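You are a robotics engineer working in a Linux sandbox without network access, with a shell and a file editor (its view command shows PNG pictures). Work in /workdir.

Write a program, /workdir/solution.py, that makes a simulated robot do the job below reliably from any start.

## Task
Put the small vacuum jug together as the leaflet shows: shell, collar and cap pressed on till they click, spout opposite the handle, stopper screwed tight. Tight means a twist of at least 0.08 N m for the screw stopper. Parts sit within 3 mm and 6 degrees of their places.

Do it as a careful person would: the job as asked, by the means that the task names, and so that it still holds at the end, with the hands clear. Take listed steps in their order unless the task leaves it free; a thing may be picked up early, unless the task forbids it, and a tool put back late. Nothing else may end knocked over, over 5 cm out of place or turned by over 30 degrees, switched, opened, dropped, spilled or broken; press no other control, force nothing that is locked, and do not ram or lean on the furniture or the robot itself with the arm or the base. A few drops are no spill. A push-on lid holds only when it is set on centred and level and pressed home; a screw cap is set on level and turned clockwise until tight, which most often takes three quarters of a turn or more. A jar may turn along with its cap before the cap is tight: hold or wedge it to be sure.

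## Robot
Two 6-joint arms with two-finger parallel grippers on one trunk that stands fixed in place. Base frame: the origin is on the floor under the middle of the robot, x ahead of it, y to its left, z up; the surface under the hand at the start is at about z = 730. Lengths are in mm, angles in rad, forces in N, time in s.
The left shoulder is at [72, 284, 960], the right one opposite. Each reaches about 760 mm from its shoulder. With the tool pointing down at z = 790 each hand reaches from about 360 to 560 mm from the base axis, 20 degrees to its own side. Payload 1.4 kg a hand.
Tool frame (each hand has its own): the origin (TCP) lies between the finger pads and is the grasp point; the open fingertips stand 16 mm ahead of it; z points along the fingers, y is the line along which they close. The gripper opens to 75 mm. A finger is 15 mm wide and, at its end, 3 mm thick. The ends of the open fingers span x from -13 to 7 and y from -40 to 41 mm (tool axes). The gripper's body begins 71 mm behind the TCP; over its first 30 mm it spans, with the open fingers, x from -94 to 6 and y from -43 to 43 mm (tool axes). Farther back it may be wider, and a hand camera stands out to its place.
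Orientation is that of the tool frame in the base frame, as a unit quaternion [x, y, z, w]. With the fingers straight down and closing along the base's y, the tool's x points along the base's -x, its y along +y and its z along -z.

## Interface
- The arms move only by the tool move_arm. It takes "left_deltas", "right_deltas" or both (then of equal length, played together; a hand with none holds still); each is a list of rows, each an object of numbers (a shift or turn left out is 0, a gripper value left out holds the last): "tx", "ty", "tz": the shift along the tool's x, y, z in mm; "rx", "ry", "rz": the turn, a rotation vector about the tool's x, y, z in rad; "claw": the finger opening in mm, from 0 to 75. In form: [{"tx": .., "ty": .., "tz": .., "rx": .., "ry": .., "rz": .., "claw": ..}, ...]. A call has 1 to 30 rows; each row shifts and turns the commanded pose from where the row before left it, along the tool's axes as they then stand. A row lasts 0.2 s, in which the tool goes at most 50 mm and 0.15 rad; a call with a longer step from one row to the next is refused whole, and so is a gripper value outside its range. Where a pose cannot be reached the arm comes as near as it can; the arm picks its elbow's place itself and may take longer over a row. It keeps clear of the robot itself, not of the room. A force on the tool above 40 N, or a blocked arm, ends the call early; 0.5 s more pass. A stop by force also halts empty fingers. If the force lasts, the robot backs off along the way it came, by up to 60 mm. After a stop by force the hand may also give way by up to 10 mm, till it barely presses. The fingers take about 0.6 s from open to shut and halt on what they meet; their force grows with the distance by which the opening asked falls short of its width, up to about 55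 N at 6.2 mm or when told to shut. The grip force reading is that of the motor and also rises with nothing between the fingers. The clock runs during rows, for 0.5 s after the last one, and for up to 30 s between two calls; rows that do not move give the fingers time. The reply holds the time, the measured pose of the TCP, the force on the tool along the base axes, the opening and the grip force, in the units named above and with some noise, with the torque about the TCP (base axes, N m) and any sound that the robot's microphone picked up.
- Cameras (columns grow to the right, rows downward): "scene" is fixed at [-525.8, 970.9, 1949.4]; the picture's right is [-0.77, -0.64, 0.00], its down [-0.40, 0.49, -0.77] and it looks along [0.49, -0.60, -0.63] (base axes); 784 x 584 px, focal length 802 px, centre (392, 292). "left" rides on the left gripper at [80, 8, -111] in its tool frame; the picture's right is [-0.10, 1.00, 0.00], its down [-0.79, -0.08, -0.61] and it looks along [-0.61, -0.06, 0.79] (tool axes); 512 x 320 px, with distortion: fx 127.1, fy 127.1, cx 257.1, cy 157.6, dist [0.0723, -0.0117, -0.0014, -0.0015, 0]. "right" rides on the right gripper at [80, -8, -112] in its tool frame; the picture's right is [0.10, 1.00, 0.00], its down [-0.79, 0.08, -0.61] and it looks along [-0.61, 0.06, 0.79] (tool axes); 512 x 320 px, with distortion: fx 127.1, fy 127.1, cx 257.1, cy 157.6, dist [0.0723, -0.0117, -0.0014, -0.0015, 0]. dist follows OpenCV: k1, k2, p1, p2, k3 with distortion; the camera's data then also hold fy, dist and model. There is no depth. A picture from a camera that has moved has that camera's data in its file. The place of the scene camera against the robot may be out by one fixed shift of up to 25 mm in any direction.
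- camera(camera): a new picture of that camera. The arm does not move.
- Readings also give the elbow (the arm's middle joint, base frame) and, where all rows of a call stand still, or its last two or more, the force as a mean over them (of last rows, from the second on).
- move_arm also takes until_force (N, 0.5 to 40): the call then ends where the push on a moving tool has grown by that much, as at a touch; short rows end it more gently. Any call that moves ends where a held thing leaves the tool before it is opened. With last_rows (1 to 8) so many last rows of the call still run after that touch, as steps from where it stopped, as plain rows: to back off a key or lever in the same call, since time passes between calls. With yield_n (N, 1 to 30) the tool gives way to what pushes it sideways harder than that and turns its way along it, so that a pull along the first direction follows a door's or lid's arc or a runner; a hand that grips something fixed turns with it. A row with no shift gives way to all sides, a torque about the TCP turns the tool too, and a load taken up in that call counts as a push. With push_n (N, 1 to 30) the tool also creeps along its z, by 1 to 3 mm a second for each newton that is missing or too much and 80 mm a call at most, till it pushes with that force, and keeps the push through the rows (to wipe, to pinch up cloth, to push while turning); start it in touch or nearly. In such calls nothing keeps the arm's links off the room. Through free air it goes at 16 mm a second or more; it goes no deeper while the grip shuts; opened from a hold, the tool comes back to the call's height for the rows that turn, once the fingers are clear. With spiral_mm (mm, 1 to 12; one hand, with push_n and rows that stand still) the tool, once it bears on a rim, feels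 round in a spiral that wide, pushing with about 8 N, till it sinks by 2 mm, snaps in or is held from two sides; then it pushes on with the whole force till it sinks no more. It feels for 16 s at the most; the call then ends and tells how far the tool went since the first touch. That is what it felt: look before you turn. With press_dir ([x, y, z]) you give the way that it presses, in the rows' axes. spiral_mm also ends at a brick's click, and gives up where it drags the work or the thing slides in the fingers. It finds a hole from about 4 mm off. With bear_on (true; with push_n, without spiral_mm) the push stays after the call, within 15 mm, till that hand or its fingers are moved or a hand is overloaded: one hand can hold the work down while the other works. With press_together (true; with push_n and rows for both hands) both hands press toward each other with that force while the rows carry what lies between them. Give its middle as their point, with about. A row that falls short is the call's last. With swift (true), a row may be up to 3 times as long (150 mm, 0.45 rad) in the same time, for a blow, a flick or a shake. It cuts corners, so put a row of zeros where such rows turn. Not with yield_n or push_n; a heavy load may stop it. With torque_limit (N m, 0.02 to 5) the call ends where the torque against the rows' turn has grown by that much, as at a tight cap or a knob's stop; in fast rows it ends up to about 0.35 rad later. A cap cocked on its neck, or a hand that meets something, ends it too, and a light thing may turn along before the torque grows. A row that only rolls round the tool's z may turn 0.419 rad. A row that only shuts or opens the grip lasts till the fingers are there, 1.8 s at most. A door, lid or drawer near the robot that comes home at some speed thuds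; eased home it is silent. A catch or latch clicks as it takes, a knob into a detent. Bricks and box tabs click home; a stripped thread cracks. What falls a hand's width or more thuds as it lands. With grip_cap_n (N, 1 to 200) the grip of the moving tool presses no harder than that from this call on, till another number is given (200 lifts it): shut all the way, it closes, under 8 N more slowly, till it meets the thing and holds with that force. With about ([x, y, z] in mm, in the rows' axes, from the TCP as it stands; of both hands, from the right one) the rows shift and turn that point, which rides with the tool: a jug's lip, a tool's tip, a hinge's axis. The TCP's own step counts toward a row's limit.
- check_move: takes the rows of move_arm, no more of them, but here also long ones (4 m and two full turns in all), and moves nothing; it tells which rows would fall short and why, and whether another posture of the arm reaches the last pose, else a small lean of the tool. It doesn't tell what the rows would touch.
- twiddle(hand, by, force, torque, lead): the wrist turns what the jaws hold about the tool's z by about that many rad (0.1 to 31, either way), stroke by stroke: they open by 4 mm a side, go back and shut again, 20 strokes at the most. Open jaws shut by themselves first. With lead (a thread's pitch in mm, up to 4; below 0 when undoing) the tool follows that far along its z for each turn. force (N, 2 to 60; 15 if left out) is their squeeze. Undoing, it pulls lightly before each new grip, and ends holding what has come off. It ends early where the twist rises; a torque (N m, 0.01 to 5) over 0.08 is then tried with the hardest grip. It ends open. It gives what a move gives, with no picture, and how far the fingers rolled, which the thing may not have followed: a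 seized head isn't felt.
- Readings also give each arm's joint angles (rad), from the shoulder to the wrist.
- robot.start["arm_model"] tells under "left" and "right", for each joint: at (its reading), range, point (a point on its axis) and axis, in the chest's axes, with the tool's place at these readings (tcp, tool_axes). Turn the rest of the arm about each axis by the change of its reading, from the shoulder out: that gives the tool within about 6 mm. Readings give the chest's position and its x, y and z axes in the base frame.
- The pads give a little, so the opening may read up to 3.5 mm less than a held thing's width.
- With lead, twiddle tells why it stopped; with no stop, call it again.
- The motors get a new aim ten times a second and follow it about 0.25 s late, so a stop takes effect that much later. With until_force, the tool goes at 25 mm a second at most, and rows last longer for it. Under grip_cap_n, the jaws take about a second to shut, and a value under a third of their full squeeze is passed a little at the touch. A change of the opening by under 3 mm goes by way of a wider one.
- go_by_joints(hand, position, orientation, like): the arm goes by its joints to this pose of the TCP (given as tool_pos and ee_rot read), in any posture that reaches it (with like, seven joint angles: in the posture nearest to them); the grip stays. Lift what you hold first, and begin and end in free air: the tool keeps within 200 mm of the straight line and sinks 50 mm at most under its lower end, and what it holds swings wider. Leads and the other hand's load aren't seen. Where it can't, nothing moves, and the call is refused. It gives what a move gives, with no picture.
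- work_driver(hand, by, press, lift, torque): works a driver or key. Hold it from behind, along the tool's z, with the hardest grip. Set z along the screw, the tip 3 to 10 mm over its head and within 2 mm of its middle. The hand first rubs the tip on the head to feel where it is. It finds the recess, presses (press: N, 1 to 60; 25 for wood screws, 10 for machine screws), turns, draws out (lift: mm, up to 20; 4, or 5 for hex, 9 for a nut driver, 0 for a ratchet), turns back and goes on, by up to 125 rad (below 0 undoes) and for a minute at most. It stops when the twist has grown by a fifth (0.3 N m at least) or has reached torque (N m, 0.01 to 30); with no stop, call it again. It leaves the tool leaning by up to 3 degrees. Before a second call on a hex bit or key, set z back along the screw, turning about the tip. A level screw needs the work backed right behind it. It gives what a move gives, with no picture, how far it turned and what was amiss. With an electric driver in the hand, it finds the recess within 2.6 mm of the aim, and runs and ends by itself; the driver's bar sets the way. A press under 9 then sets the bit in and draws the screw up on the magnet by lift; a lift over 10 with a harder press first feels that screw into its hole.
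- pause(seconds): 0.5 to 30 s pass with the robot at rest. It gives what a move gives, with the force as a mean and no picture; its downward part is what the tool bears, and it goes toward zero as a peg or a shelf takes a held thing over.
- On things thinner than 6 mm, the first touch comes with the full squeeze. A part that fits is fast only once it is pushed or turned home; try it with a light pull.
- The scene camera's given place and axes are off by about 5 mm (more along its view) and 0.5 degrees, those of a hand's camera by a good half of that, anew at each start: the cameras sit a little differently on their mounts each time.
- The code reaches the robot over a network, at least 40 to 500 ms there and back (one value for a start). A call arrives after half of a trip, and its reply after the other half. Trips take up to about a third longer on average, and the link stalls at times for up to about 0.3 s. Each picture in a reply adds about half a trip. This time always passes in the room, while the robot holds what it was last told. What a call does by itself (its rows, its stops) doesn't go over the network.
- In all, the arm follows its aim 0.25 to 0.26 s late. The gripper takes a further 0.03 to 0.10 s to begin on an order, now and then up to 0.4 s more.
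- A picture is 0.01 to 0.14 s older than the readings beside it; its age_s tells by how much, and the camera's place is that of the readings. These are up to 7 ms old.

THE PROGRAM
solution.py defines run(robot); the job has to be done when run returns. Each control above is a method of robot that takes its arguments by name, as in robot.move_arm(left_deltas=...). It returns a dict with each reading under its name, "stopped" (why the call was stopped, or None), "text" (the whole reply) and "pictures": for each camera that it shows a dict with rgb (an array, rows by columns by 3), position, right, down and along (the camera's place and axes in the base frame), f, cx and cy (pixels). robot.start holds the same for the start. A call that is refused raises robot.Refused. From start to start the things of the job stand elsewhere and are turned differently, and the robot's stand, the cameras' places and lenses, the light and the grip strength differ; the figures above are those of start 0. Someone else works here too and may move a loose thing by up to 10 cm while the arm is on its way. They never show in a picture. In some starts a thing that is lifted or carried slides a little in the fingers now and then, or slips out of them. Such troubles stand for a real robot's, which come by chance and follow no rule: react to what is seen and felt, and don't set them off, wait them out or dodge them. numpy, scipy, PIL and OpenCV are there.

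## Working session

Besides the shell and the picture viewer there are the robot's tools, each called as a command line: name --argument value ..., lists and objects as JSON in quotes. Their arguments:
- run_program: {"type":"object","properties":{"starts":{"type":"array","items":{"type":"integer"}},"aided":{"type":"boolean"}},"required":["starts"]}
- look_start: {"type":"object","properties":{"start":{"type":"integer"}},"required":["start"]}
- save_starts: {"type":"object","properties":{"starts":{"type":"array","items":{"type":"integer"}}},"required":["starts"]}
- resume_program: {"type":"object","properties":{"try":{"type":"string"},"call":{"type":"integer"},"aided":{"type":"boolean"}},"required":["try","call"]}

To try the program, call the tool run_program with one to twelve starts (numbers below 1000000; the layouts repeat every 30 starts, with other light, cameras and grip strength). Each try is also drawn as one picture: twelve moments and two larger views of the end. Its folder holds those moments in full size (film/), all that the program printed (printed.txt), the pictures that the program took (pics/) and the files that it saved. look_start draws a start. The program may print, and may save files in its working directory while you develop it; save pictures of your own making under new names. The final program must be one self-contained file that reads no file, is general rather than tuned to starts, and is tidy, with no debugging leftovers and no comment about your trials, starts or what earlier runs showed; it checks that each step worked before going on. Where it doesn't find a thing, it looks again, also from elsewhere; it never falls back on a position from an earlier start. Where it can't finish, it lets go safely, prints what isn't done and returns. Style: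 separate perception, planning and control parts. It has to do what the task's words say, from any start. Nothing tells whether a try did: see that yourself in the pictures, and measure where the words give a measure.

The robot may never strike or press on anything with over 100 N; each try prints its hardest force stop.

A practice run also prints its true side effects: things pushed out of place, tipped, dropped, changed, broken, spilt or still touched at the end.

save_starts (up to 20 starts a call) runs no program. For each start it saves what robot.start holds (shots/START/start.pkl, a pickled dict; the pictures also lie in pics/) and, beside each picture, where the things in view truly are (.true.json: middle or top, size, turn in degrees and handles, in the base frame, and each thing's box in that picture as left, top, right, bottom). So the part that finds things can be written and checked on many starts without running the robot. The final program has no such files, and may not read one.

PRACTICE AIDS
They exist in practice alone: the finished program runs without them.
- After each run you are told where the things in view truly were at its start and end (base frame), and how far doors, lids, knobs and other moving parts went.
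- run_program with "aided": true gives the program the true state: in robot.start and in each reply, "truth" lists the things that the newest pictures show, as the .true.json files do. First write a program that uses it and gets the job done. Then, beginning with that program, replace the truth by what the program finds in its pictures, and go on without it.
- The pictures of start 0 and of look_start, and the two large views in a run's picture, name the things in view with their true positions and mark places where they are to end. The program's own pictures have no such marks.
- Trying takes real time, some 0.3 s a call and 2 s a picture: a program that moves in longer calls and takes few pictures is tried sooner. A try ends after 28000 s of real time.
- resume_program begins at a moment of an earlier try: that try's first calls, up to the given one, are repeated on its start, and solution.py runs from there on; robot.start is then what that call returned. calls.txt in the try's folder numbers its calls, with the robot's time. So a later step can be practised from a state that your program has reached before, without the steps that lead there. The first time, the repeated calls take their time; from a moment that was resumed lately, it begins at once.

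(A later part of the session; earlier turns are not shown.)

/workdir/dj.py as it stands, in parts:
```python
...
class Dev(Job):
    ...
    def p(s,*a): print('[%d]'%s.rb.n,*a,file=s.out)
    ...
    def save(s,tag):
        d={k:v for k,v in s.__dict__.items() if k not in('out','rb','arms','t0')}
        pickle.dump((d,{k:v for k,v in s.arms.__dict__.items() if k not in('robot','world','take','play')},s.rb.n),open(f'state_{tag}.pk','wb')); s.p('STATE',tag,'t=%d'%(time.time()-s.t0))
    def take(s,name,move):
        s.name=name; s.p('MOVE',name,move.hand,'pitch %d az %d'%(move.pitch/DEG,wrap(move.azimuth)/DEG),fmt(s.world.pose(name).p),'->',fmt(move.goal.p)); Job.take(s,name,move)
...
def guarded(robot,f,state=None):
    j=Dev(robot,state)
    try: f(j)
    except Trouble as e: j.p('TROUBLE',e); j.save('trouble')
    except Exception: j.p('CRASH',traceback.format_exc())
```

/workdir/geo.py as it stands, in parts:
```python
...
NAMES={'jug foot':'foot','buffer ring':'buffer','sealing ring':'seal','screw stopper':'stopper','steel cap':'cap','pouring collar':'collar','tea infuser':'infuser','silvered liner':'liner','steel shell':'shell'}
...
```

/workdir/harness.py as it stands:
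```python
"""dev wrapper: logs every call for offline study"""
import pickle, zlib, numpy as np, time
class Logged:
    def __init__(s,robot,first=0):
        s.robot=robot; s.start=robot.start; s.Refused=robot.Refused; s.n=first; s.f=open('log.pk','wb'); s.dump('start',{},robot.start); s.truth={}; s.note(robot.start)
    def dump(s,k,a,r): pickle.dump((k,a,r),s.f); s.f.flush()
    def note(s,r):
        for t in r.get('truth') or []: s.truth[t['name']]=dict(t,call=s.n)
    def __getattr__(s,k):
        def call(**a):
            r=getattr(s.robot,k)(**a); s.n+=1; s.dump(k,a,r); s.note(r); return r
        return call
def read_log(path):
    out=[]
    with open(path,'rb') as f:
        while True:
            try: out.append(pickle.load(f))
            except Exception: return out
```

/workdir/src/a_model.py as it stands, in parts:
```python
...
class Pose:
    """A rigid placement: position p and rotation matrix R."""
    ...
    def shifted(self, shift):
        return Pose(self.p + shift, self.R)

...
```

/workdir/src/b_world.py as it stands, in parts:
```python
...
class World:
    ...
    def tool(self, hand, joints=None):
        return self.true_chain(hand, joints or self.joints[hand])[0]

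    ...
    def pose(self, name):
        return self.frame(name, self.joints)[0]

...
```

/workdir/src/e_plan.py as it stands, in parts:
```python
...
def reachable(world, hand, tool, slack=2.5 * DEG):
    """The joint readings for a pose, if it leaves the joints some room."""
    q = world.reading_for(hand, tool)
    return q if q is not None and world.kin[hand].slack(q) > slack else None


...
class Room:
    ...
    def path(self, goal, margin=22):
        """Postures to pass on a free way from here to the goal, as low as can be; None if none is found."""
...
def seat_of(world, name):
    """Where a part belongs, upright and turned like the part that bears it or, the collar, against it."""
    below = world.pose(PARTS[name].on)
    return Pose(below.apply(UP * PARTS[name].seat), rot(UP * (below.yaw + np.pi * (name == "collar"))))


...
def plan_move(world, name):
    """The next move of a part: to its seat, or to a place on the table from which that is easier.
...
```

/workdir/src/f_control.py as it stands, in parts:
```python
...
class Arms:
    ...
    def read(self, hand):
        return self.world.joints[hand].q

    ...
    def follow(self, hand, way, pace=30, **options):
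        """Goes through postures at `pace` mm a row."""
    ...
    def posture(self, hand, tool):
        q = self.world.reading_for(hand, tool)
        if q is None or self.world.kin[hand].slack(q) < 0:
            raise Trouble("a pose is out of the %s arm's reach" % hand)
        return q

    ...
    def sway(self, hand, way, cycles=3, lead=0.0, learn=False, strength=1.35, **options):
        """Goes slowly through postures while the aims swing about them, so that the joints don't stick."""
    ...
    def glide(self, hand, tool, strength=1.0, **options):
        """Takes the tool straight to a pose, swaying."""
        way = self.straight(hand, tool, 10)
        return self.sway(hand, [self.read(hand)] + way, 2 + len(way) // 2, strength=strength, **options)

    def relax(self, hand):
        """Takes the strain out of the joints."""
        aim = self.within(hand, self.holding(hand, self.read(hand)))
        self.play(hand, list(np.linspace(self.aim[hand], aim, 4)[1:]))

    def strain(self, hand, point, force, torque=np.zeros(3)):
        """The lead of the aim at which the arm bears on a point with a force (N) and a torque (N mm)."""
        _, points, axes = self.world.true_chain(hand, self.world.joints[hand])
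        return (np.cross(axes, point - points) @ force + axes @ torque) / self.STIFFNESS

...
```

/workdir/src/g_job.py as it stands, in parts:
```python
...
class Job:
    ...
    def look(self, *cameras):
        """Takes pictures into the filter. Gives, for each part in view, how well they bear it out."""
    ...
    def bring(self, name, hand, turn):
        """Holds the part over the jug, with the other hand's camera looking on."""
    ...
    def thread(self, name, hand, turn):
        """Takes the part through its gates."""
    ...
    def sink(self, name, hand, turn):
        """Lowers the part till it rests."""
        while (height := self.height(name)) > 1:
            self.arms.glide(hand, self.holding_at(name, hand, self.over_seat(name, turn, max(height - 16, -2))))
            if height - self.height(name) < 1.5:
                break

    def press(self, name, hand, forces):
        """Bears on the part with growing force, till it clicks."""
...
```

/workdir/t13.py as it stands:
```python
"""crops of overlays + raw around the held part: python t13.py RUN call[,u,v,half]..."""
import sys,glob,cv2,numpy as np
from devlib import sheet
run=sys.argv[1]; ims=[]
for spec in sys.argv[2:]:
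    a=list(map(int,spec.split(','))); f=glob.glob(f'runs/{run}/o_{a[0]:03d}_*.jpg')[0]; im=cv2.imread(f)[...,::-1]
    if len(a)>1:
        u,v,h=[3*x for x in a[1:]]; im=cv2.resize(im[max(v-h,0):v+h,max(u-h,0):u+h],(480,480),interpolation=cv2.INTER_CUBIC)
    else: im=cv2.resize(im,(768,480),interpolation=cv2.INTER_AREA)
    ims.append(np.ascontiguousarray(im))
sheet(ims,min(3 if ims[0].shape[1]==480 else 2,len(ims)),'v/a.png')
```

View /workdir/v/a.png

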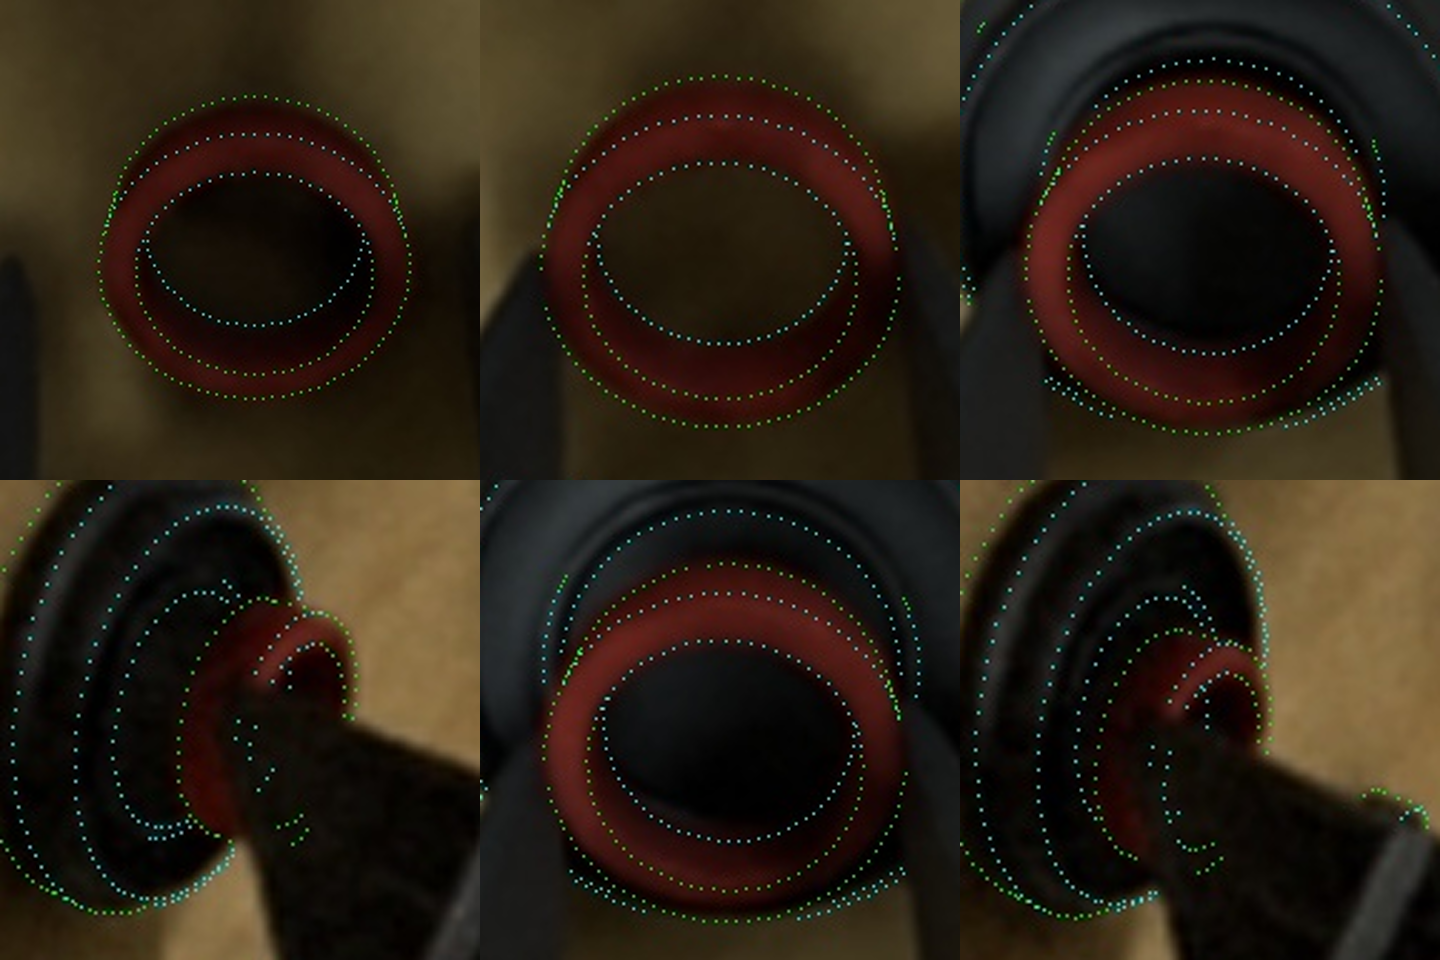

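```bash
cd /workdir
cat > solution.py <<'E'
import sys; sys.path.insert(0,'/workdir')
from dj import *
def turned(j,tool,angle,drop=0):
    c=seat_of(j.world,'stopper').p
    return Pose(c-UP*drop,rot(UP*angle))@Pose(-c)@tool
def twist(j,h):
    r=j.arms.reply; c=j.world.pose('stopper').p; t=j.world.tool(h).p
    return r[h+'_ft_torque'][2]+np.cross(t-c,r[h+'_ft_force'])[2]/1000
def go(j):
    W,A=j.world,j.arms; n='stopper'
    move,last=plan_move(W,n); j.take(n,move); h=move.hand
    j.bring(n,h,move.goal.R); j.save('hover')
    j.thread(n,h,move.goal.R); j.sink(n,h,move.goal.R)
    j.press(n,h,(3,)); j.look(h,OTHER[h]); j.save('low')
    t=W.tool(h)
    j.p('range',[a for a in range(-150,151,15) if reachable(W,h,turned(j,t,a*DEG)) is not None])
    for k in range(1,9):
        g=turned(j,t,-15*k*DEG,1+.2*k)
        if reachable(W,h,g) is None: break
        A.follow(h,[A.posture(h,turned(j,t,-(15*k-d)*DEG,1+.2*k)) for d in (10,5,0)],8)
        j.p('turn',15*k,'twist %.2f'%twist(j,h),'lag',(A.aim[h]-A.read(h))/DEG)
    j.look(h,OTHER[h]); j.save('turned')
def run(robot): guarded(robot,go,'/workdir/runs/022_start15/state_pre_stopper.pk')
E
```

```text
(no output)
```

resume_program --try "022_start15" --call 275 --aided true

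```text
start 15: the program ran to its end; ended at 749 s after 44 calls; force stops 0; side effects: vj lid is still touched; picture: runs/023_start15/film.png
truly, at the start (base frame, mm): jug foot middle [450.0, 54.0, 741.0], turned 164.0 degrees; buffer ring middle [347.0, 182.0, 738.0], turned 100.0 degrees; silvered liner middle [493.0, -194.0, 805.0], turned -150.0 degrees; sealing ring middle [632.0, -313.0, 735.0], turned 31.0 degrees; tea infuser middle [365.0, -243.0, 770.0], turned 163.0 degrees; steel shell middle [495.0, 376.0, 804.0], turned -26.0 degrees; pouring collar middle [358.0, -157.0, 750.0], turned 75.0 degrees; screw stopper middle [395.0, -430.0, 743.0], turned -17.0 degrees; steel cap middle [363.0, -330.0, 737.0], turned 174.0 degrees
truly, at the end (base frame, mm): jug foot middle [346.0, -4.0, 741.0], turned 150.0 degrees; steel shell middle [326.0, 5.0, 816.0], turned -23.0 degrees; pouring collar middle [354.0, -8.0, 897.0], turned -28.0 degrees; screw stopper middle [347.0, -4.0, 928.0], turned -59.0 degrees; steel cap middle [363.0, -330.0, 737.0], turned 174.0 degrees
```

```bash
cd /workdir; cut -c1-230 runs/023_start15/out.txt; cat runs/023_start15/printed.txt | tail -5
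```

```text
[275] MOVE stopper right pitch 10 az -17 [394.3 -430.8 729.7] -> [346.5 -4.5 909.2]
[276] take/fingers r [345.6 -4.8 970.3] F [-3.7 -6.4 -3.1] gap 74.6  
[277] take/go/travel r [398.4 -434.7 852.1] F [0.5 0.1 2.1] gap 74.6  
[278] take/go/travel r [393.1 -431.9 795.9] F [0.2 -0.6 3.1] gap 74.6  
[279]   look right stop 0.82/1.0  | true [395.0 -430.0 743.0] z[730.0 757.0] tilt 0 err [-0.7 -0.8 0.2]
[280] take/line r [392.6 -431.0 761.0] F [-0.7 -0.5 2.4] gap 74.6  
[281] take/settle/sway r [392.7 -430.6 756.5] F [0.9 -1.1 -1.4] gap 74.6  
[282]   look right stop 0.71/1.0  | true [395.0 -430.0 743.0] z[730.0 757.0] tilt 0 err [-0.7 -0.8 0.2]
[283] take/settle/sway r [395.2 -431.1 751.8] F [1.0 -0.8 -0.3] gap 74.6  
[284] take/fingers r [395.2 -430.9 751.8] F [1.4 -0.4 -0.3] gap 53.0  
[285] take r [394.8 -431.1 779.8] F [-0.8 0.1 -3.0] gap 53.0  
[286]   look right stop 0.73/1.0  pinch[1.0 0.2 22.8] | true [395.0 -429.0 771.0] z[757.0 784.0] tilt 0 err [-1.0 -1.9 -0.3]
[287] bring/go/travel r [386.4 -57.8 996.1] F [-6.9 -5.2 -4.3] gap 53.0  
[288] bring/go/travel r  off[-3.1 1.6 35.7] lean[-0.1 0.4] F [4.6 5.1 1.6] gap 53.0  
[289] bring/watch/travel l  off[-2.5 2.3 35.5] lean[-0.2 0.3] F [0.1 0.6 -2.5] gap 75.0  
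[290]   look right shel 0.48/0.4 coll 0.64/0.6 stop 0.65/1.0  off[-4.2 3.0 35.6] lean[-0.1 -0.0] pinch[1.7 0.3 22.6] | true [342.0 -1.0 957.0] z[943.0 971.0] tilt 0 err [0.6 -0.8 1.3]
[291]   look left foot 0.00/0.2 infu 0.81/0.4 shel 0.66/0.5 coll 0.84/0.8 stop 0.74/0.9  off[-3.6 3.8 35.1] lean[0.4 0.2] pinch[0.7 0.3 23.3] | true [342.0 -1.0 957.0] z[943.0 971.0] tilt 0 err [1.4 -0.1 0.7]
[291] STATE hover t=34
[292] tap/glide/sway r  off[-4.5 1.0 25.3] lean[-0.4 0.0] F [0.0 0.5 -2.3] gap 53.0  
[293] thread/tap/sway r  off[-1.3 1.2 27.2] lean[-0.7 -0.4] F [-0.2 -1.5 -1.9] gap 53.0  
[294]   look right shel 0.47/0.4 coll 0.65/0.6 stop 0.64/1.0  off[-0.7 0.8 27.8] lean[-0.6 0.0] pinch[0.9 0.3 23.0] | true [346.0 -4.0 950.0] z[936.0 965.0] tilt 1 err [-0.0 0.1 0.5]
[295]   look left foot 0.63/0.2 infu 0.88/0.4 shel 0.66/0.5 coll 0.86/0.8 stop 0.78/0.9  off[-0.4 1.1 28.3] lean[-0.8 -0.4] pinch[0.9 0.3 22.8] | true [346.0 -4.0 950.0] z[936.0 965.0] tilt 1 err [0.1 0.3 0.9]
[296] thread/tap/sway r  off[-1.9 -0.8 27.0] lean[-0.5 -0.3] F [0.6 0.0 -1.1] gap 53.0  
[297] thread/tap/sway r  off[-1.3 0.7 27.9] lean[-0.8 -0.8] F [0.8 0.6 0.0] gap 53.0  
[298] thread/tap/dip r  off[-1.8 0.4 16.9] lean[0.3 0.3] F [-3.7 -4.7 -2.2] gap 53.0  
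[299] thread/tap/sway r  off[-0.4 1.4 16.0] lean[-0.7 -0.8] F [-1.0 -1.2 -1.3] gap 53.0  
[300] thread/tap/sway r  off[0.7 1.2 16.1] lean[-0.9 -0.8] F [-0.4 1.1 -0.7] gap 53.0  
[301] thread/tap/dip r  off[-0.5 0.9 5.7] lean[0.2 0.3] F [-4.9 -4.3 1.1] gap 53.0  HEARD ['pop']
[302] thread/tap/dip r  off[-0.6 1.1 5.7] lean[0.2 0.2] F [-4.6 -4.5 1.4] gap 53.0  
[303] thread/tap/dip r  off[-0.3 0.9 10.8] lean[-0.2 -0.1] F [5.5 5.9 -0.6] gap 53.0  
[304] thread/tap/sway r  off[0.2 0.5 14.4] lean[-0.5 -0.6] F [1.2 -0.2 -1.2] gap 53.0  
[305]   look right shel 0.51/0.4 coll 0.74/0.5 stop 0.61/1.0  off[-0.2 -1.0 14.6] lean[-0.0 0.0] pinch[1.1 0.3 22.7] | true [346.0 -5.0 937.0] z[923.0 951.0] tilt 1 err [0.3 0.3 0.3]
[306]   look left foot 0.69/0.2 shel 0.61/0.5 coll 0.77/0.8 stop 0.73/0.9  off[0.5 -0.0 13.8] lean[-0.5 -0.7] pinch[0.8 0.3 23.2] | true [346.0 -5.0 937.0] z[923.0 951.0] tilt 1 err [0.6 0.3 -0.4]
[307] thread/tap/dip r  off[-0.1 -0.0 4.8] lean[0.3 0.0] F [-2.1 -2.7 2.0] gap 53.0  
[308] sink/glide/sway r  off[0.2 -0.1 5.1] lean[-0.1 -0.5] F [2.9 2.4 3.9] gap 53.0  
[309]   look right shel 0.48/0.4 coll 0.71/0.5 stop 0.58/1.0  off[0.1 0.4 5.1] lean[-0.0 -0.4] pinch[0.8 0.4 23.2] | true [346.0 -5.0 929.0] z[915.0 942.0] tilt 0 err [0.3 0.8 -1.2]
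[310]   look left foot 0.71/0.2 shel 0.67/0.5 coll 0.84/0.6 stop 0.62/0.7  off[0.0 0.2 5.7] lean[0.0 -0.3] pinch[1.0 0.4 23.0] | true [346.0 -5.0 929.0] z[915.0 942.0] tilt 0 err [0.2 0.6 -0.6]
[310] STATE low t=89
[310] range [-105, -90, -75, -60, -45, -30, -15, 0, 15, 30, 45, 60, 75, 90, 105]
[311]  r  off[0.5 -0.6 5.2] lean[-0.1 -0.3] F [-4.0 -4.4 -2.1] gap 53.0  
[311] turn 15 twist 0.11 lag [-0.1   0.99 -0.83  0.69  0.35  0.81]
[312]  r  off[0.3 -0.5 5.3] lean[-0.1 -0.3] F [-2.0 -0.5 0.2] gap 53.0  
[312] turn 30 twist 0.09 lag [-0.18  0.79 -0.95  0.5   0.55  0.95]
[313]  r  off[-0.1 -0.6 5.4] lean[-0.2 -0.2] F [-2.0 -2.8 -1.3] gap 53.0  
[313] turn 45 twist 0.07 lag [-0.27  0.95 -1.15  0.51  0.38  0.69]
[314]  r  off[0.0 -0.5 5.5] lean[-0.2 -0.1] F [-1.4 -1.9 -0.9] gap 53.0  
[314] turn 60 twist 0.07 lag [-0.26  0.83 -0.91  0.36  0.41  0.77]
[315]  r  off[0.2 -0.5 4.8] lean[-0.2 0.0] F [-4.4 -3.9 -2.6] gap 53.0  
[315] turn 75 twist 0.09 lag [-0.24  0.71 -0.81  0.28  0.4   0.61]
[316]  r  off[0.3 -0.1 4.9] lean[-0.2 0.2] F [-2.8 -1.4 -1.5] gap 53.0  
[316] turn 90 twist 0.07 lag [-0.28  0.53 -0.46  0.04  0.38  0.49]
[317]  r  off[0.2 -0.1 4.4] lean[-0.4 -0.1] F [-5.3 -5.9 -4.3] gap 53.0  
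[317] turn 105 twist 0.07 lag [-0.1   0.71 -1.38  0.77 -0.62  0.56]
[318]   look right foot 0.00/0.1 shel 0.55/0.4 coll 0.79/0.5 stop 0.51/1.0  off[0.2 -0.3 4.9] lean[-0.4 -0.1] pinch[1.1 0.4 22.9] | true [347.0 -4.0 928.0] z[914.0 941.0] tilt 0 err [-0.6 -0.8 -0.4]
[319]   look left foot 0.66/0.2 shel 0.56/0.5 coll 0.75/0.7 stop 0.74/0.7  off[0.2 0.0 5.0] lean[-0.1 -0.1] pinch[1.3 0.3 22.7] | true [347.0 -4.0 928.0] z[914.0 941.0] tilt 0 err [-0.5 -0.5 -0.2]
[319] STATE turned t=123
```

```bash
cd /workdir; python - <<'E'
from harness import read_log
L=read_log('runs/023_start15/log.pk')
print(L[301-275][2]['text'][:1500])
for i,(k,a,r) in enumerate(L):
    for t in r.get('truth') or []:
        if t['name'] in('pouring collar','steel shell','screw stopper','jug foot','tea infuser','silvered liner','sealing ring') and i>14: print(i+275,t['name'][:9],t['centre'],t['foot_top_z'],t['yaw'],t['tilt'],end=' | ')
    if k=='camera' and i>14: print()
print(L[-1][2]['truth'][-1])
E
grep -h -o "HEARD.*" runs/*/out.txt | sort | uniq -c; sed -n '/pre_collar/,/DONE collar/p' runs/022_start15/out.txt | cut -c1-200 | tail -22
```

```text
time: 721.7
left_tool_pos: [327.1, 67.4, 870.2]
left_ee_rot: [-0.394, 0.778, -0.488, 0.035]
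left_ft_force: [0.9, -0.1, -2.1]
left_ft_torque: [-0.02, 0.09, -0.02]
left_finger_gap: 75.0
left_grip_force: 0.0
left_joint angles: [0.351, 0.215, 0.0, 2.74, -0.717, 1.005, 1.569]
left_elbow: [132.0, 274.0, 1218.1]
right_tool_pos: [342.3, 8.8, 950.3]
right_ee_rot: [-0.392, 0.912, 0.06, 0.109]
right_ft_force: [-4.9, -4.3, 1.1]
right_ft_torque: [0.12, 0.07, -0.01]
right_finger_gap: 53.0
right_grip_force: 27.0
right_joint angles: [0.819, 0.513, 0.0, 1.281, 1.1, 1.546, 0.01]
right_elbow: [162.2, -191.2, 1190.0]
right joints allow a turn about the tool's z of: [2.094, -2.094]
chest position: [-0.0, 0.1, 960.0]
chest axes: [[1.0, 0.0, 0.0], [0.0, 1.0, 0.0], [0.0, 0.0, 1.0]]
heard: pop
290 jug foot [346.0, -5.0, 741.0] [730.0, 753.0] 150.0 0 | 290 silvered  [346.0, -4.0, 821.0] [746.0, 896.0] -119.0 0 | 290 sealing r [346.0, -4.0, 895.0] [890.0, 901.0] 76.0 0 | 290 tea infus [345.0, -5.0, 890.0] [850.0, 930.0] -165.0 0 | 290 steel she [325.0, 1.0, 816.0] [742.0, 890.0] -15.0 0 | 290 pouring c [354.0, -8.0, 897.0] [876.0, 917.0] -20.0 0 | 290 screw sto [342.0, -1.0, 957.0] [943.0, 971.0] 46.0 0 | 
291 jug foot [346.0, -5.0, 741.0] [730.0, 753.0] 150.0 0 | 291 silvered  [346.0, -4.0, 821.0] [746.0, 896.0] -119.0 0 | 291 sealing r [346.0, -4.0, 895.0] [890.0, 901.0] 76.0 0 | 291 tea infus [345.0, -5.0, 890.0] [850.0, 930.0] -165.0 0 | 291 steel she [325.0, 1.0, 816.0] [742.0, 890.0] -15.0 0 | 291 pouring c [354.0, -8.0, 897.0] [876.0, 917.0] -20.0 0 | 291 screw sto [342.0, -1.0, 957.0] [943.0, 971.0] 46.0 0 | 
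292 jug foot [346.0, -5.0, 741.0] [730.0, 753.0] 150.0 0 | 292 silvered  [346.0, -4.0, 821.0] [746.0, 896.0] -119.0 0 | 292 sealing r [346.0, -4.0, 895.0] [890.0, 901.0] 76.0 0 | 292 tea infus [345.0, -5.0, 890.0] [850.0, 930.0] -165.0 0 | 292 steel she [325.0, 1.0, 816.0] [742.0, 890.0] -15.0 0 | 292 pouring c [354.0, -8.0, 897.0] [876.0, 917.0] -20.0 0 | 292 screw sto [342.0, -3.0, 948.0] [934.0, 962.0] 46.0 1 | 293 jug foot [346.0, -5.0, 741.0] [730.0, 753.0] 150.0 0 | 293 silvered  [346.0, -4.0, 821.0] [746.0, 896.0] -119.0 0 | 293 sealing r [346.0, -4.0, 895.0] [890.0, 901.0] 76.0 0 | 293 tea infus [345.0, -5.0, 890.0] [850.0, 930.0] -165.0 0 | 293 steel she [325.0, 1.0, 816.0] [742.0, 890.0] -15.0 0 | 293 pouring c [354.0, -8.0, 897.0] [876.0, 917.0] -20.0 0 | 293 screw sto [346.0, -4.0, 950.0] [936.0, 965.0] 45.0 1 | 294 jug foot [346.0, -5.0, 741.0] [730.0, 753.0] 150.0 0 | 294 silvered  [346.0, -4.0, 821.0] [746.0, 896.0] -119.0 0 | 294 sealing r [346.0, -4.0, 895.0] [890.0, 901.0] 76.0 0 | 294 tea infus [345.0, -5.0, 890.0] [850.0, 930.0] -165.0 0 | 294 steel she [325.0, 1.0, 816.0] [742.0, 890.0] -15.0 0 | 294 pouring c [354.0, -8.0, 897.0] [876.0, 917.0] -20.0 0 | 294 screw sto [346.0, -4.0, 950.0] [936.0, 965.0] 45.0 1 | 
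295 jug foot [346.0, -5.0, 741.0] [730.0, 753.0] 150.0 0 | 295 silvered  [346.0, -4.0, 821.0] [746.0, 896.0] -119.0 0 | 295 sealing r [346.0, -4.0, 895.0] [890.0, 901.0] 76.0 0 | 295 tea infus [345.0, -5.0, 890.0] [850.0, 930.0] -165.0 0 | 295 steel she [325.0, 1.0, 816.0] [742.0, 890.0] -15.0 0 | 295 pouring c [354.0, -8.0, 897.0] [876.0, 917.0] -20.0 0 | 295 screw sto [346.0, -4.0, 950.0] [936.0, 965.0] 45.0 1 | 
296 jug foot [346.0, -5.0, 741.0] [730.0, 753.0] 150.0 0 | 296 silvered  [346.0, -4.0, 821.0] [746.0, 896.0] -119.0 0 | 296 sealing r [346.0, -4.0, 895.0] [890.0, 901.0] 76.0 0 | 296 tea infus [345.0, -5.0, 890.0] [850.0, 930.0] -165.0 0 | 296 steel she [325.0, 1.0, 816.0] [742.0, 890.0] -15.0 0 | 296 pouring c [354.0, -8.0, 897.0] [876.0, 917.0] -20.0 0 | 296 screw sto [344.0, -5.0, 949.0] [935.0, 963.0] 46.0 1 | 297 jug foot [346.0, -5.0, 741.0] [730.0, 753.0] 150.0 0 | 297 silvered  [346.0, -4.0, 821.0] [746.0, 896.0] -119.0 0 | 297 sealing r [346.0, -4.0, 895.0] [890.0, 901.0] 76.0 0 | 297 tea infus [345.0, -5.0, 890.0] [850.0, 930.0] -165.0 0 | 297 steel she [325.0, 1.0, 816.0] [742.0, 890.0] -15.0 0 | 297 pouring c [354.0, -8.0, 897.0] [876.0, 917.0] -20.0 0 | 297 screw sto [344.0, -4.0, 950.0] [936.0, 964.0] 46.0 1 | 298 jug foot [346.0, -5.0, 741.0] [730.0, 753.0] 150.0 0 | 298 silvered  [346.0, -4.0, 821.0] [746.0, 896.0] -119.0 0 | 298 sealing r [346.0, -4.0, 895.0] [890.0, 901.0] 76.0 0 | 298 tea infus [345.0, -5.0, 890.0] [850.0, 930.0] -165.0 0 | 298 steel she [325.0, 1.0, 816.0] [742.0, 890.0] -15.0 0 | 298 pouring c [354.0, -8.0, 897.0] [876.0, 917.0] -20.0 0 | 298 screw sto [344.0, -4.0, 939.0] [925.0, 953.0] 46.0 1 | 299 jug foot [346.0, -5.0, 741.0] [730.0, 753.0] 150.0 0 | 299 silvered  [346.0, -4.0, 821.0] [746.0, 896.0] -119.0 0 | 299 sealing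 r [346.0, -4.0, 895.0] [890.0, 901.0] 76.0 0 | 299 tea infus [345.0, -4.0, 890.0] [850.0, 930.0] -164.0 0 | 299 steel she [325.0, 1.0, 816.0] [742.0, 890.0] -15.0 0 | 299 pouring c [354.0, -8.0, 897.0] [876.0, 917.0] -20.0 0 | 299 screw sto [346.0, -4.0, 938.0] [924.0, 953.0] 46.0 1 | 300 jug foot [346.0, -5.0, 741.0] [730.0, 753.0] 150.0 0 | 300 silvered  [346.0, -4.0, 821.0] [746.0, 896.0] -119.0 0 | 300 sealing r [346.0, -4.0, 895.0] [890.0, 901.0] 76.0 0 | 300 tea infus [346.0, -3.0, 890.0] [850.0, 930.0] -164.0 0 | 300 steel she [325.0, 1.0, 816.0] [742.0, 890.0] -15.0 0 | 300 pouring c [354.0, -8.0, 897.0] [876.0, 917.0] -20.0 0 | 300 screw sto [346.0, -3.0, 938.0] [924.0, 953.0] 46.0 1 | 301 jug foot [346.0, -5.0, 741.0] [730.0, 753.0] 150.0 0 | 301 silvered  [346.0, -4.0, 821.0] [746.0, 896.0] -119.0 0 | 301 sealing r [346.0, -4.0, 895.0] [890.0, 901.0] 76.0 0 | 301 tea infus [346.0, -3.0, 890.0] [850.0, 930.0] -164.0 0 | 301 steel she [324.0, 1.0, 816.0] [742.0, 891.0] -15.0 0 | 301 pouring c [354.0, -7.0, 897.0] [876.0, 918.0] -20.0 0 | 301 screw sto [346.0, -4.0, 929.0] [915.0, 942.0] 46.0 0 | 302 jug foot [346.0, -4.0, 741.0] [730.0, 753.0] 150.0 0 | 302 silvered  [346.0, -4.0, 821.0] [746.0, 896.0] -119.0 0 | 302 sealing r [346.0, -4.0, 895.0] [890.0, 901.0] 76.0 0 | 302 tea infus [346.0, -3.0, 890.0] [850.0, 930.0] -164.0 0 | 302 steel she [324.0, 1.0, 816.0] [742.0, 890.0] -15.0 0 | 302 pouring c [354.0, -7.0, 897.0] [876.0, 918.0] -20.0 0 | 302 screw sto [346.0, -4.0, 929.0] [915.0, 942.0] 46.0 0 | 303 jug foot [346.0, -4.0, 741.0] [730.0, 753.0] 150.0 0 | 303 silvered  [346.0, -4.0, 821.0] [746.0, 896.0] -119.0 0 | 303 sealing r [345.0, -4.0, 899.0] [893.0, 904.0] 76.0 0 | 303 tea infus [346.0, -3.0, 894.0] [854.0, 934.0] -164.0 0 | 303 steel she [325.0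, 2.0, 819.0] [745.0, 894.0] -15.0 0 | 303 pouring c [354.0, -7.0, 900.0] [879.0, 921.0] -20.0 0 | 303 screw sto [345.0, -4.0, 932.0] [918.0, 946.0] 46.0 0 | 304 jug foot [346.0, -4.0, 741.0] [730.0, 753.0] 150.0 0 | 304 silvered  [346.0, -4.0, 821.0] [746.0, 896.0] -119.0 0 | 304 sealing r [346.0, -4.0, 896.0] [891.0, 902.0] 76.0 0 | 304 tea infus [346.0, -4.0, 891.0] [851.0, 931.0] -164.0 0 | 304 steel she [325.0, 1.0, 817.0] [743.0, 891.0] -15.0 0 | 304 pouring c [354.0, -7.0, 898.0] [877.0, 918.0] -20.0 0 | 304 screw sto [346.0, -5.0, 937.0] [923.0, 951.0] 46.0 1 | 305 jug foot [346.0, -4.0, 741.0] [730.0, 753.0] 150.0 0 | 305 silvered  [346.0, -4.0, 821.0] [746.0, 896.0] -119.0 0 | 305 sealing r [346.0, -4.0, 896.0] [891.0, 902.0] 76.0 0 | 305 tea infus [346.0, -4.0, 891.0] [851.0, 931.0] -164.0 0 | 305 steel she [325.0, 1.0, 817.0] [743.0, 891.0] -15.0 0 | 305 pouring c [354.0, -7.0, 898.0] [877.0, 918.0] -20.0 0 | 305 screw sto [346.0, -5.0, 937.0] [923.0, 951.0] 46.0 1 | 
306 jug foot [346.0, -4.0, 741.0] [730.0, 753.0] 150.0 0 | 306 silvered  [346.0, -4.0, 821.0] [746.0, 896.0] -119.0 0 | 306 sealing r [346.0, -4.0, 896.0] [891.0, 902.0] 76.0 0 | 306 tea infus [346.0, -4.0, 891.0] [851.0, 931.0] -164.0 0 | 306 steel she [325.0, 1.0, 817.0] [743.0, 891.0] -15.0 0 | 306 pouring c [354.0, -7.0, 898.0] [877.0, 918.0] -20.0 0 | 306 screw sto [346.0, -5.0, 937.0] [923.0, 951.0] 46.0 1 | 
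307 jug foot [346.0, -4.0, 741.0] [730.0, 753.0] 150.0 0 | 307 silvered  [346.0, -4.0, 821.0] [746.0, 896.0] -119.0 0 | 307 sealing r [346.0, -4.0, 895.0] [890.0, 901.0] 76.0 0 | 307 tea infus [346.0, -4.0, 890.0] [850.0, 930.0] -164.0 0 | 307 steel she [325.0, 1.0, 816.0] [742.0, 890.0] -15.0 0 | 307 pouring c [354.0, -8.0, 897.0] [876.0, 917.0] -20.0 0 | 307 screw sto [346.0, -5.0, 929.0] [915.0, 942.0] 46.0 0 | 308 jug foot [346.0, -4.0, 741.0] [730.0, 753.0] 150.0 0 | 308 silvered  [346.0, -4.0, 821.0] [746.0, 896.0] -119.0 0 | 308 sealing r [346.0, -5.0, 895.0] [890.0, 901.0] 76.0 0 | 308 tea infus [346.0, -4.0, 890.0] [850.0, 930.0] -164.0 0 | 308 steel she [325.0, 1.0, 816.0] [742.0, 890.0] -15.0 0 | 308 pouring c [354.0, -8.0, 897.0] [876.0, 917.0] -20.0 0 | 308 screw sto [346.0, -5.0, 929.0] [915.0, 942.0] 46.0 0 | 309 jug foot [346.0, -4.0, 741.0] [730.0, 753.0] 150.0 0 | 309 silvered  [346.0, -4.0, 821.0] [746.0, 896.0] -119.0 0 | 309 sealing r [346.0, -5.0, 895.0] [890.0, 901.0] 76.0 0 | 309 tea infus [346.0, -4.0, 890.0] [850.0, 930.0] -164.0 0 | 309 steel she [325.0, 1.0, 816.0] [742.0, 890.0] -15.0 0 | 309 pouring c [354.0, -8.0, 897.0] [876.0, 917.0] -20.0 0 | 309 screw sto [346.0, -5.0, 929.0] [915.0, 942.0] 46.0 0 | 
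310 jug foot [346.0, -4.0, 741.0] [730.0, 753.0] 150.0 0 | 310 silvered  [346.0, -4.0, 821.0] [746.0, 896.0] -119.0 0 | 310 sealing r [346.0, -5.0, 895.0] [890.0, 901.0] 76.0 0 | 310 tea infus [346.0, -4.0, 890.0] [850.0, 930.0] -164.0 0 | 310 steel she [325.0, 1.0, 816.0] [742.0, 890.0] -15.0 0 | 310 pouring c [354.0, -8.0, 897.0] [876.0, 917.0] -20.0 0 | 310 screw sto [346.0, -5.0, 929.0] [915.0, 942.0] 46.0 0 | 
311 jug foot [346.0, -4.0, 741.0] [730.0, 753.0] 150.0 0 | 311 silvered  [346.0, -4.0, 821.0] [746.0, 896.0] -119.0 0 | 311 sealing r [346.0, -4.0, 895.0] [890.0, 901.0] 76.0 0 | 311 tea infus [346.0, -4.0, 890.0] [850.0, 930.0] -164.0 0 | 311 steel she [325.0, 1.0, 816.0] [742.0, 890.0] -15.0 0 | 311 pouring c [354.0, -8.0, 897.0] [876.0, 917.0] -20.0 0 | 311 screw sto [346.0, -4.0, 929.0] [915.0, 942.0] 31.0 0 | 312 jug foot [346.0, -4.0, 741.0] [730.0, 753.0] 150.0 0 | 312 silvered  [346.0, -4.0, 821.0] [746.0, 896.0] -119.0 0 | 312 sealing r [346.0, -4.0, 895.0] [890.0, 901.0] 75.0 0 | 312 tea infus [346.0, -3.0, 890.0] [850.0, 930.0] -165.0 0 | 312 steel she [324.0, 2.0, 816.0] [742.0, 890.0] -16.0 0 | 312 pouring c [354.0, -7.0, 897.0] [876.0, 917.0] -21.0 0 | 312 screw sto [346.0, -4.0, 928.0] [915.0, 942.0] 16.0 0 | 313 jug foot [346.0, -4.0, 741.0] [730.0, 753.0] 150.0 0 | 313 silvered  [346.0, -4.0, 821.0] [746.0, 896.0] -119.0 0 | 313 sealing r [345.0, -4.0, 895.0] [890.0, 901.0] 75.0 0 | 313 tea infus [346.0, -3.0, 890.0] [850.0, 930.0] -165.0 0 | 313 steel she [324.0, 2.0, 816.0] [742.0, 890.0] -16.0 0 | 313 pouring c [354.0, -7.0, 897.0] [876.0, 917.0] -21.0 0 | 313 screw sto [346.0, -4.0, 928.0] [915.0, 942.0] 1.0 0 | 314 jug foot [346.0, -4.0, 741.0] [730.0, 753.0] 150.0 0 | 314 silvered  [346.0, -4.0, 821.0] [746.0, 896.0] -119.0 0 | 314 sealing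 r [346.0, -4.0, 895.0] [890.0, 901.0] 75.0 0 | 314 tea infus [346.0, -3.0, 890.0] [850.0, 930.0] -165.0 0 | 314 steel she [324.0, 2.0, 816.0] [742.0, 891.0] -16.0 0 | 314 pouring c [354.0, -7.0, 897.0] [876.0, 918.0] -21.0 0 | 314 screw sto [346.0, -4.0, 928.0] [915.0, 942.0] -14.0 0 | 315 jug foot [346.0, -4.0, 741.0] [730.0, 753.0] 150.0 0 | 315 silvered  [346.0, -4.0, 821.0] [746.0, 896.0] -119.0 0 | 315 sealing r [346.0, -4.0, 896.0] [890.0, 901.0] 75.0 0 | 315 tea infus [346.0, -3.0, 890.0] [850.0, 931.0] -165.0 0 | 315 steel she [324.0, 2.0, 816.0] [742.0, 891.0] -16.0 0 | 315 pouring c [354.0, -7.0, 897.0] [876.0, 918.0] -21.0 0 | 315 screw sto [346.0, -4.0, 928.0] [914.0, 942.0] -29.0 0 | 316 jug foot [346.0, -4.0, 741.0] [730.0, 753.0] 150.0 0 | 316 silvered  [346.0, -4.0, 821.0] [746.0, 896.0] -119.0 0 | 316 sealing r [346.0, -3.0, 896.0] [890.0, 901.0] 74.0 0 | 316 tea infus [346.0, -3.0, 890.0] [850.0, 931.0] -165.0 0 | 316 steel she [324.0, 2.0, 816.0] [742.0, 891.0] -16.0 0 | 316 pouring c [354.0, -7.0, 897.0] [876.0, 918.0] -22.0 0 | 316 screw sto [346.0, -3.0, 928.0] [914.0, 942.0] -44.0 0 | 317 jug foot [346.0, -4.0, 741.0] [730.0, 753.0] 150.0 0 | 317 silvered  [346.0, -4.0, 821.0] [746.0, 896.0] -120.0 0 | 317 sealing r [346.0, -4.0, 895.0] [890.0, 901.0] 68.0 0 | 317 tea infus [347.0, -3.0, 890.0] [850.0, 930.0] -171.0 0 | 317 steel she [326.0, 5.0, 816.0] [742.0, 890.0] -23.0 0 | 317 pouring c [354.0, -8.0, 897.0] [876.0, 917.0] -28.0 0 | 317 screw sto [347.0, -4.0, 928.0] [914.0, 941.0] -59.0 0 | 318 jug foot [346.0, -4.0, 741.0] [730.0, 753.0] 150.0 0 | 318 silvered  [346.0, -4.0, 821.0] [746.0, 896.0] -120.0 0 | 318 sealing r [346.0, -4.0, 895.0] [890.0, 901.0] 68.0 0 | 318 tea infus [347.0, -3.0, 890.0] [850.0, 930.0] -171.0 0 | 318 steel she [326.0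, 5.0, 816.0] [742.0, 890.0] -23.0 0 | 318 pouring c [354.0, -8.0, 897.0] [876.0, 917.0] -28.0 0 | 318 screw sto [347.0, -4.0, 928.0] [914.0, 941.0] -59.0 0 | 
319 jug foot [346.0, -4.0, 741.0] [730.0, 753.0] 150.0 0 | 319 silvered  [346.0, -4.0, 821.0] [746.0, 896.0] -120.0 0 | 319 sealing r [346.0, -4.0, 895.0] [890.0, 901.0] 68.0 0 | 319 tea infus [347.0, -3.0, 890.0] [850.0, 930.0] -171.0 0 | 319 steel she [326.0, 5.0, 816.0] [742.0, 890.0] -23.0 0 | 319 pouring c [354.0, -8.0, 897.0] [876.0, 917.0] -28.0 0 | 319 screw sto [347.0, -4.0, 928.0] [914.0, 941.0] -59.0 0 | 
{'name': 'steel cap', 'centre': [363.0, -330.0, 737.0], 'size': [60.0, 60.0, 15.0], 'yaw': 174.0, 'tilt': 0, 'foot_top_z': [730.0, 745.0]}
      1 HEARD ['pop']
      3 HEARD ['snap']
[218] bring/go/travel r  off[-1.4 0.8 37.8] lean[0.3 0.0] F [5.7 5.2 0.8] gap 58.3  
[219] bring/watch/travel l  off[-1.1 1.1 37.8] lean[0.2 -0.0] F [-0.1 0.5 2.1] gap 75.0  
[220]   look right foot 0.71/0.1 shel 0.57/0.5 coll 0.57/1.0  off[-2.3 1.1 38.0] lean[1.6 -0.5] pinch[1.4 0.1 31.0] | true [354.0 -7.0 933.0] z[911.0 955.0] tilt 2 err [-0.9 1.1 1.0]
[221]   look left foot 0.81/0.2 seal 0.96/0.5 shel 0.59/0.5 coll 0.70/0.8  off[-1.8 1.0 37.5] lean[2.2 -0.6] pinch[0.8 0.0 31.5] | true [354.0 -7.0 933.0] z[911.0 955.0] tilt 2 err [-0.4 1.0 0.4]
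[222] tap/glide/sway r  off[-1.1 1.2 27.4] lean[-0.3 -0.5] F [2.0 2.4 0.9] gap 58.3  
[223] thread/tap/sway r  off[-0.1 1.7 29.9] lean[-0.9 -0.8] F [2.4 2.2 0.0] gap 58.3  
[224]   look right foot 0.52/0.1 shel 0.65/0.5 coll 0.55/1.0  off[0.4 1.7 30.3] lean[-1.6 -0.5] pinch[1.0 0.1 31.3] | true [354.0 -6.0 927.0] z[906.0 949.0] tilt 1 err [0.6 0.6 -0.2]
[225]   look left foot 0.82/0.2 seal 0.95/0.3 shel 0.57/0.5 coll 0.62/0.8  off[0.0 1.8 31.0] lean[-0.7 -0.9] pinch[1.0 0.1 30.9] | true [354.0 -6.0 927.0] z[906.0 949.0] tilt 1 err [0.5 0.6 0.3]
[226] thread/tap/sway r  off[0.3 1.3 31.1] lean[-0.7 -0.8] F [0.2 0.4 0.4] gap 58.3  
[227] thread/tap/sway r  off[-0.1 0.2 29.7] lean[-0.6 -0.6] F [0.0 1.7 -1.0] gap 58.3  
[228] thread/tap/dip r  off[-1.7 -1.2 18.4] lean[0.6 0.6] F [-2.9 -2.9 -0.9] gap 58.3  
[229] thread/tap/sway r  off[-0.4 0.5 18.7] lean[-0.5 -0.6] F [0.6 1.2 0.1] gap 58.3  
[230] thread/tap/sway r  off[0.7 1.5 21.1] lean[-0.9 -0.9] F [-0.9 0.0 -0.7] gap 58.3  
[231] thread/tap/dip r  off[-0.8 0.7 12.2] lean[0.1 -0.0] F [-2.1 -2.6 0.4] gap 58.3  
[232] thread/tap/dip r  off[-1.3 0.2 9.1] lean[0.4 0.4] F [-2.8 -2.7 0.2] gap 58.3  
[233] sink/glide/sway r  off[-1.0 0.0 0.3] lean[0.0 0.1] F [1.8 2.2 1.8] gap 58.3  HEARD ['snap']
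[234] let_go/relax r  off[-1.1 0.1 0.3] lean[0.0 0.1] F [-0.4 -0.4 -1.2] gap 58.3  
[235] let_go/fingers r  off[-1.1 -0.0 0.4] lean[0.0 0.1] F [1.0 1.2 0.2] gap 75.0  
[236] let_go r  off[-1.1 0.1 0.3] lean[0.0 0.1] F [-4.0 -4.4 -3.6] gap 75.0  
[237]   look right shel 0.58/0.4 coll 0.63/0.9  off[-0.9 -0.1 -0.3] lean[-0.5 0.2] | true [354.0 -8.0 897.0] z[876.0 917.0] tilt 0 err [-0.4 1.1 -1.0]
[238]   look left foot 0.75/0.2 shel 0.53/0.4 coll 0.69/1.0  off[-0.1 -0.4 0.1] lean[-0.3 0.1] | true [354.0 -8.0 897.0] z[876.0 917.0] tilt 0 err [0.4 1.1 -0.6]
[238] DONE collar
```

```bash
cd /workdir; cat > t14.py <<'E'
"""truth changes: python t14.py RUN FIRST FROM TO names..."""
import sys
from harness import read_log
from geo import NAMES
L=read_log(f'runs/{sys.argv[1]}/log.pk'); first,a,b=map(int,sys.argv[2:5]); names=sys.argv[5:]; last={}
for i,(k,_,r) in enumerate(L):
    c=i+first; o=''
    for t in r.get('truth') or []:
        n=NAMES.get(t['name'])
        if n in names:
            v='%s(%d,%d z%d-%d y%d t%d)'%(n[:4],*t['centre'][:2],*t['foot_top_z'],t['yaw'],t['tilt'])
            if last.get(n)!=v and a<=c<=b: o+=' '+v
            if c>=a: last[n]=v
    h=[l for l in r['text'].splitlines() if l.startswith('heard')]
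    if a<=c<=b and (o or h): print(c,o,*h)
E
python t14.py 022_start15 0 168 275 foot shell collar liner; python t14.py 022_start3 0 100 160 foot shell liner
```

```text
168  foot(346,-5 z730-753 y150 t0) line(346,-4 z746-896 y-119 t0) shel(324,3 z760-910 y-15 t1) coll(358,-157 z730-771 y75 t0)
169  shel(326,1 z757-909 y-15 t1)
170  shel(324,3 z749-898 y-15 t0)
171  shel(325,1 z743-891 y-15 t0)
173  shel(325,1 z742-890 y-15 t0) heard: snap
215  coll(359,-157 z756-797 y75 t0)
216  coll(358,-157 z756-797 y75 t0)
217  coll(359,-156 z757-798 y75 t0)
218  coll(353,-7 z911-955 y-20 t2)
219  coll(354,-7 z911-955 y-20 t2)
222  coll(354,-7 z903-945 y-20 t1)
223  coll(354,-6 z906-949 y-20 t1)
226  coll(355,-7 z906-949 y-20 t1)
227  coll(354,-7 z904-947 y-20 t1)
228  coll(353,-8 z894-936 y-20 t1)
229  coll(354,-7 z894-936 y-20 t1)
230  coll(355,-6 z896-940 y-20 t1)
231  foot(346,-4 z730-753 y150 t0) coll(354,-7 z888-929 y-20 t0)
232  coll(354,-7 z885-926 y-20 t0)
233  foot(346,-5 z730-753 y150 t0) shel(324,1 z742-890 y-15 t0) coll(354,-8 z876-917 y-20 t0) heard: snap
235  shel(325,1 z742-890 y-15 t0)
100  foot(440,104 z730-753 y59 t0) line(439,105 z746-896 y-60 t0) shel(457,89 z770-921 y140 t1)
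101  shel(456,89 z770-921 y140 t1)
102  shel(458,88 z773-925 y140 t1)
103  shel(455,90 z759-909 y140 t1)
104  shel(457,90 z757-907 y140 t1)
105  shel(457,89 z757-908 y140 t1)
107  shel(455,90 z748-897 y140 t0)
108  shel(457,90 z743-891 y140 t0)
111  shel(457,90 z742-890 y140 t0) heard: snap
```

```bash
cd /workdir; cat > exs.py <<'E'
from dj import *
def turned(j,tool,angle,drop=0):
    c=seat_of(j.world,'stopper').p
    return Pose(c-UP*drop,rot(UP*angle))@Pose(-c)@tool
def twist(j,h):
    r=j.arms.reply; c=j.world.pose('stopper').p; t=j.world.tool(h).p
    return r[h+'_ft_torque'][2]+np.cross(t-c,r[h+'_ft_force'])[2]/1000
def tr(j,*names):
    o=''
    for t in j.rb.truth.values():
        n=NAMES.get(t['name'])
        if n in (names or ('foot','shell','collar','stopper')): o+=' %s(%d,%d z%d-%d y%d t%d)'%(n[:4],*t['centre'][:2],*t['foot_top_z'],t['yaw'],t['tilt'])
    return o
E
cat > solution.py <<'E'
import sys; sys.path.insert(0,'/workdir')
from exs import *
def go(j):
    W,A=j.world,j.arms; n='stopper'; h='right'
    A.heard.clear(); q=A.read(h); per=A.strain(h,W.pose(n).p,-UP); b=0
    for f in (2,4,6,8,10,13,16):
        A.sway(h,[q+per*b,q+per*f],2,strength=1.1); b=f; j.p('#press',f,A.heard,tr(j))
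        if A.heard: break
    A.relax(h); j.save('resnap'); A.heard.clear()
    t=W.tool(h)
    for d in ((2,0),(4,0),(-2,0),(-4,0),(0,4),(0,-4),(0,0)):
        A.glide(h,t.shifted(np.r_[d,0])); j.p('#side',d,A.heard,tr(j))
    for z in (4,8,12,16,0):
        A.glide(h,t.shifted(UP*z)); j.p('#lift',z,A.heard,tr(j))
def run(robot): guarded(robot,go,'/workdir/runs/023_start15/state_turned.pk')
E
```

```text
(no output)
```

resume_program --try "023_start15" --call 319 --aided true

```text
start 15: the program ran to its end; ended at 803 s after 20 calls; force stops 0; side effects: vj lid is still touched; picture: runs/024_start15/film.png
truly, at the start (base frame, mm): jug foot middle [450.0, 54.0, 741.0], turned 164.0 degrees; buffer ring middle [347.0, 182.0, 738.0], turned 100.0 degrees; silvered liner middle [493.0, -194.0, 805.0], turned -150.0 degrees; sealing ring middle [632.0, -313.0, 735.0], turned 31.0 degrees; tea infuser middle [365.0, -243.0, 770.0], turned 163.0 degrees; steel shell middle [495.0, 376.0, 804.0], turned -26.0 degrees; pouring collar middle [358.0, -157.0, 750.0], turned 75.0 degrees; screw stopper middle [395.0, -430.0, 743.0], turned -17.0 degrees; steel cap middle [363.0, -330.0, 737.0], turned 174.0 degrees
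truly, at the end (base frame, mm): jug foot middle [346.0, -4.0, 741.0], turned 150.0 degrees; steel shell middle [326.0, 5.0, 817.0], turned -23.0 degrees; pouring collar middle [354.0, -8.0, 898.0], turned -28.0 degrees; screw stopper middle [347.0, -3.0, 929.0], turned -60.0 degrees; steel cap middle [363.0, -330.0, 737.0], turned 174.0 degrees
```

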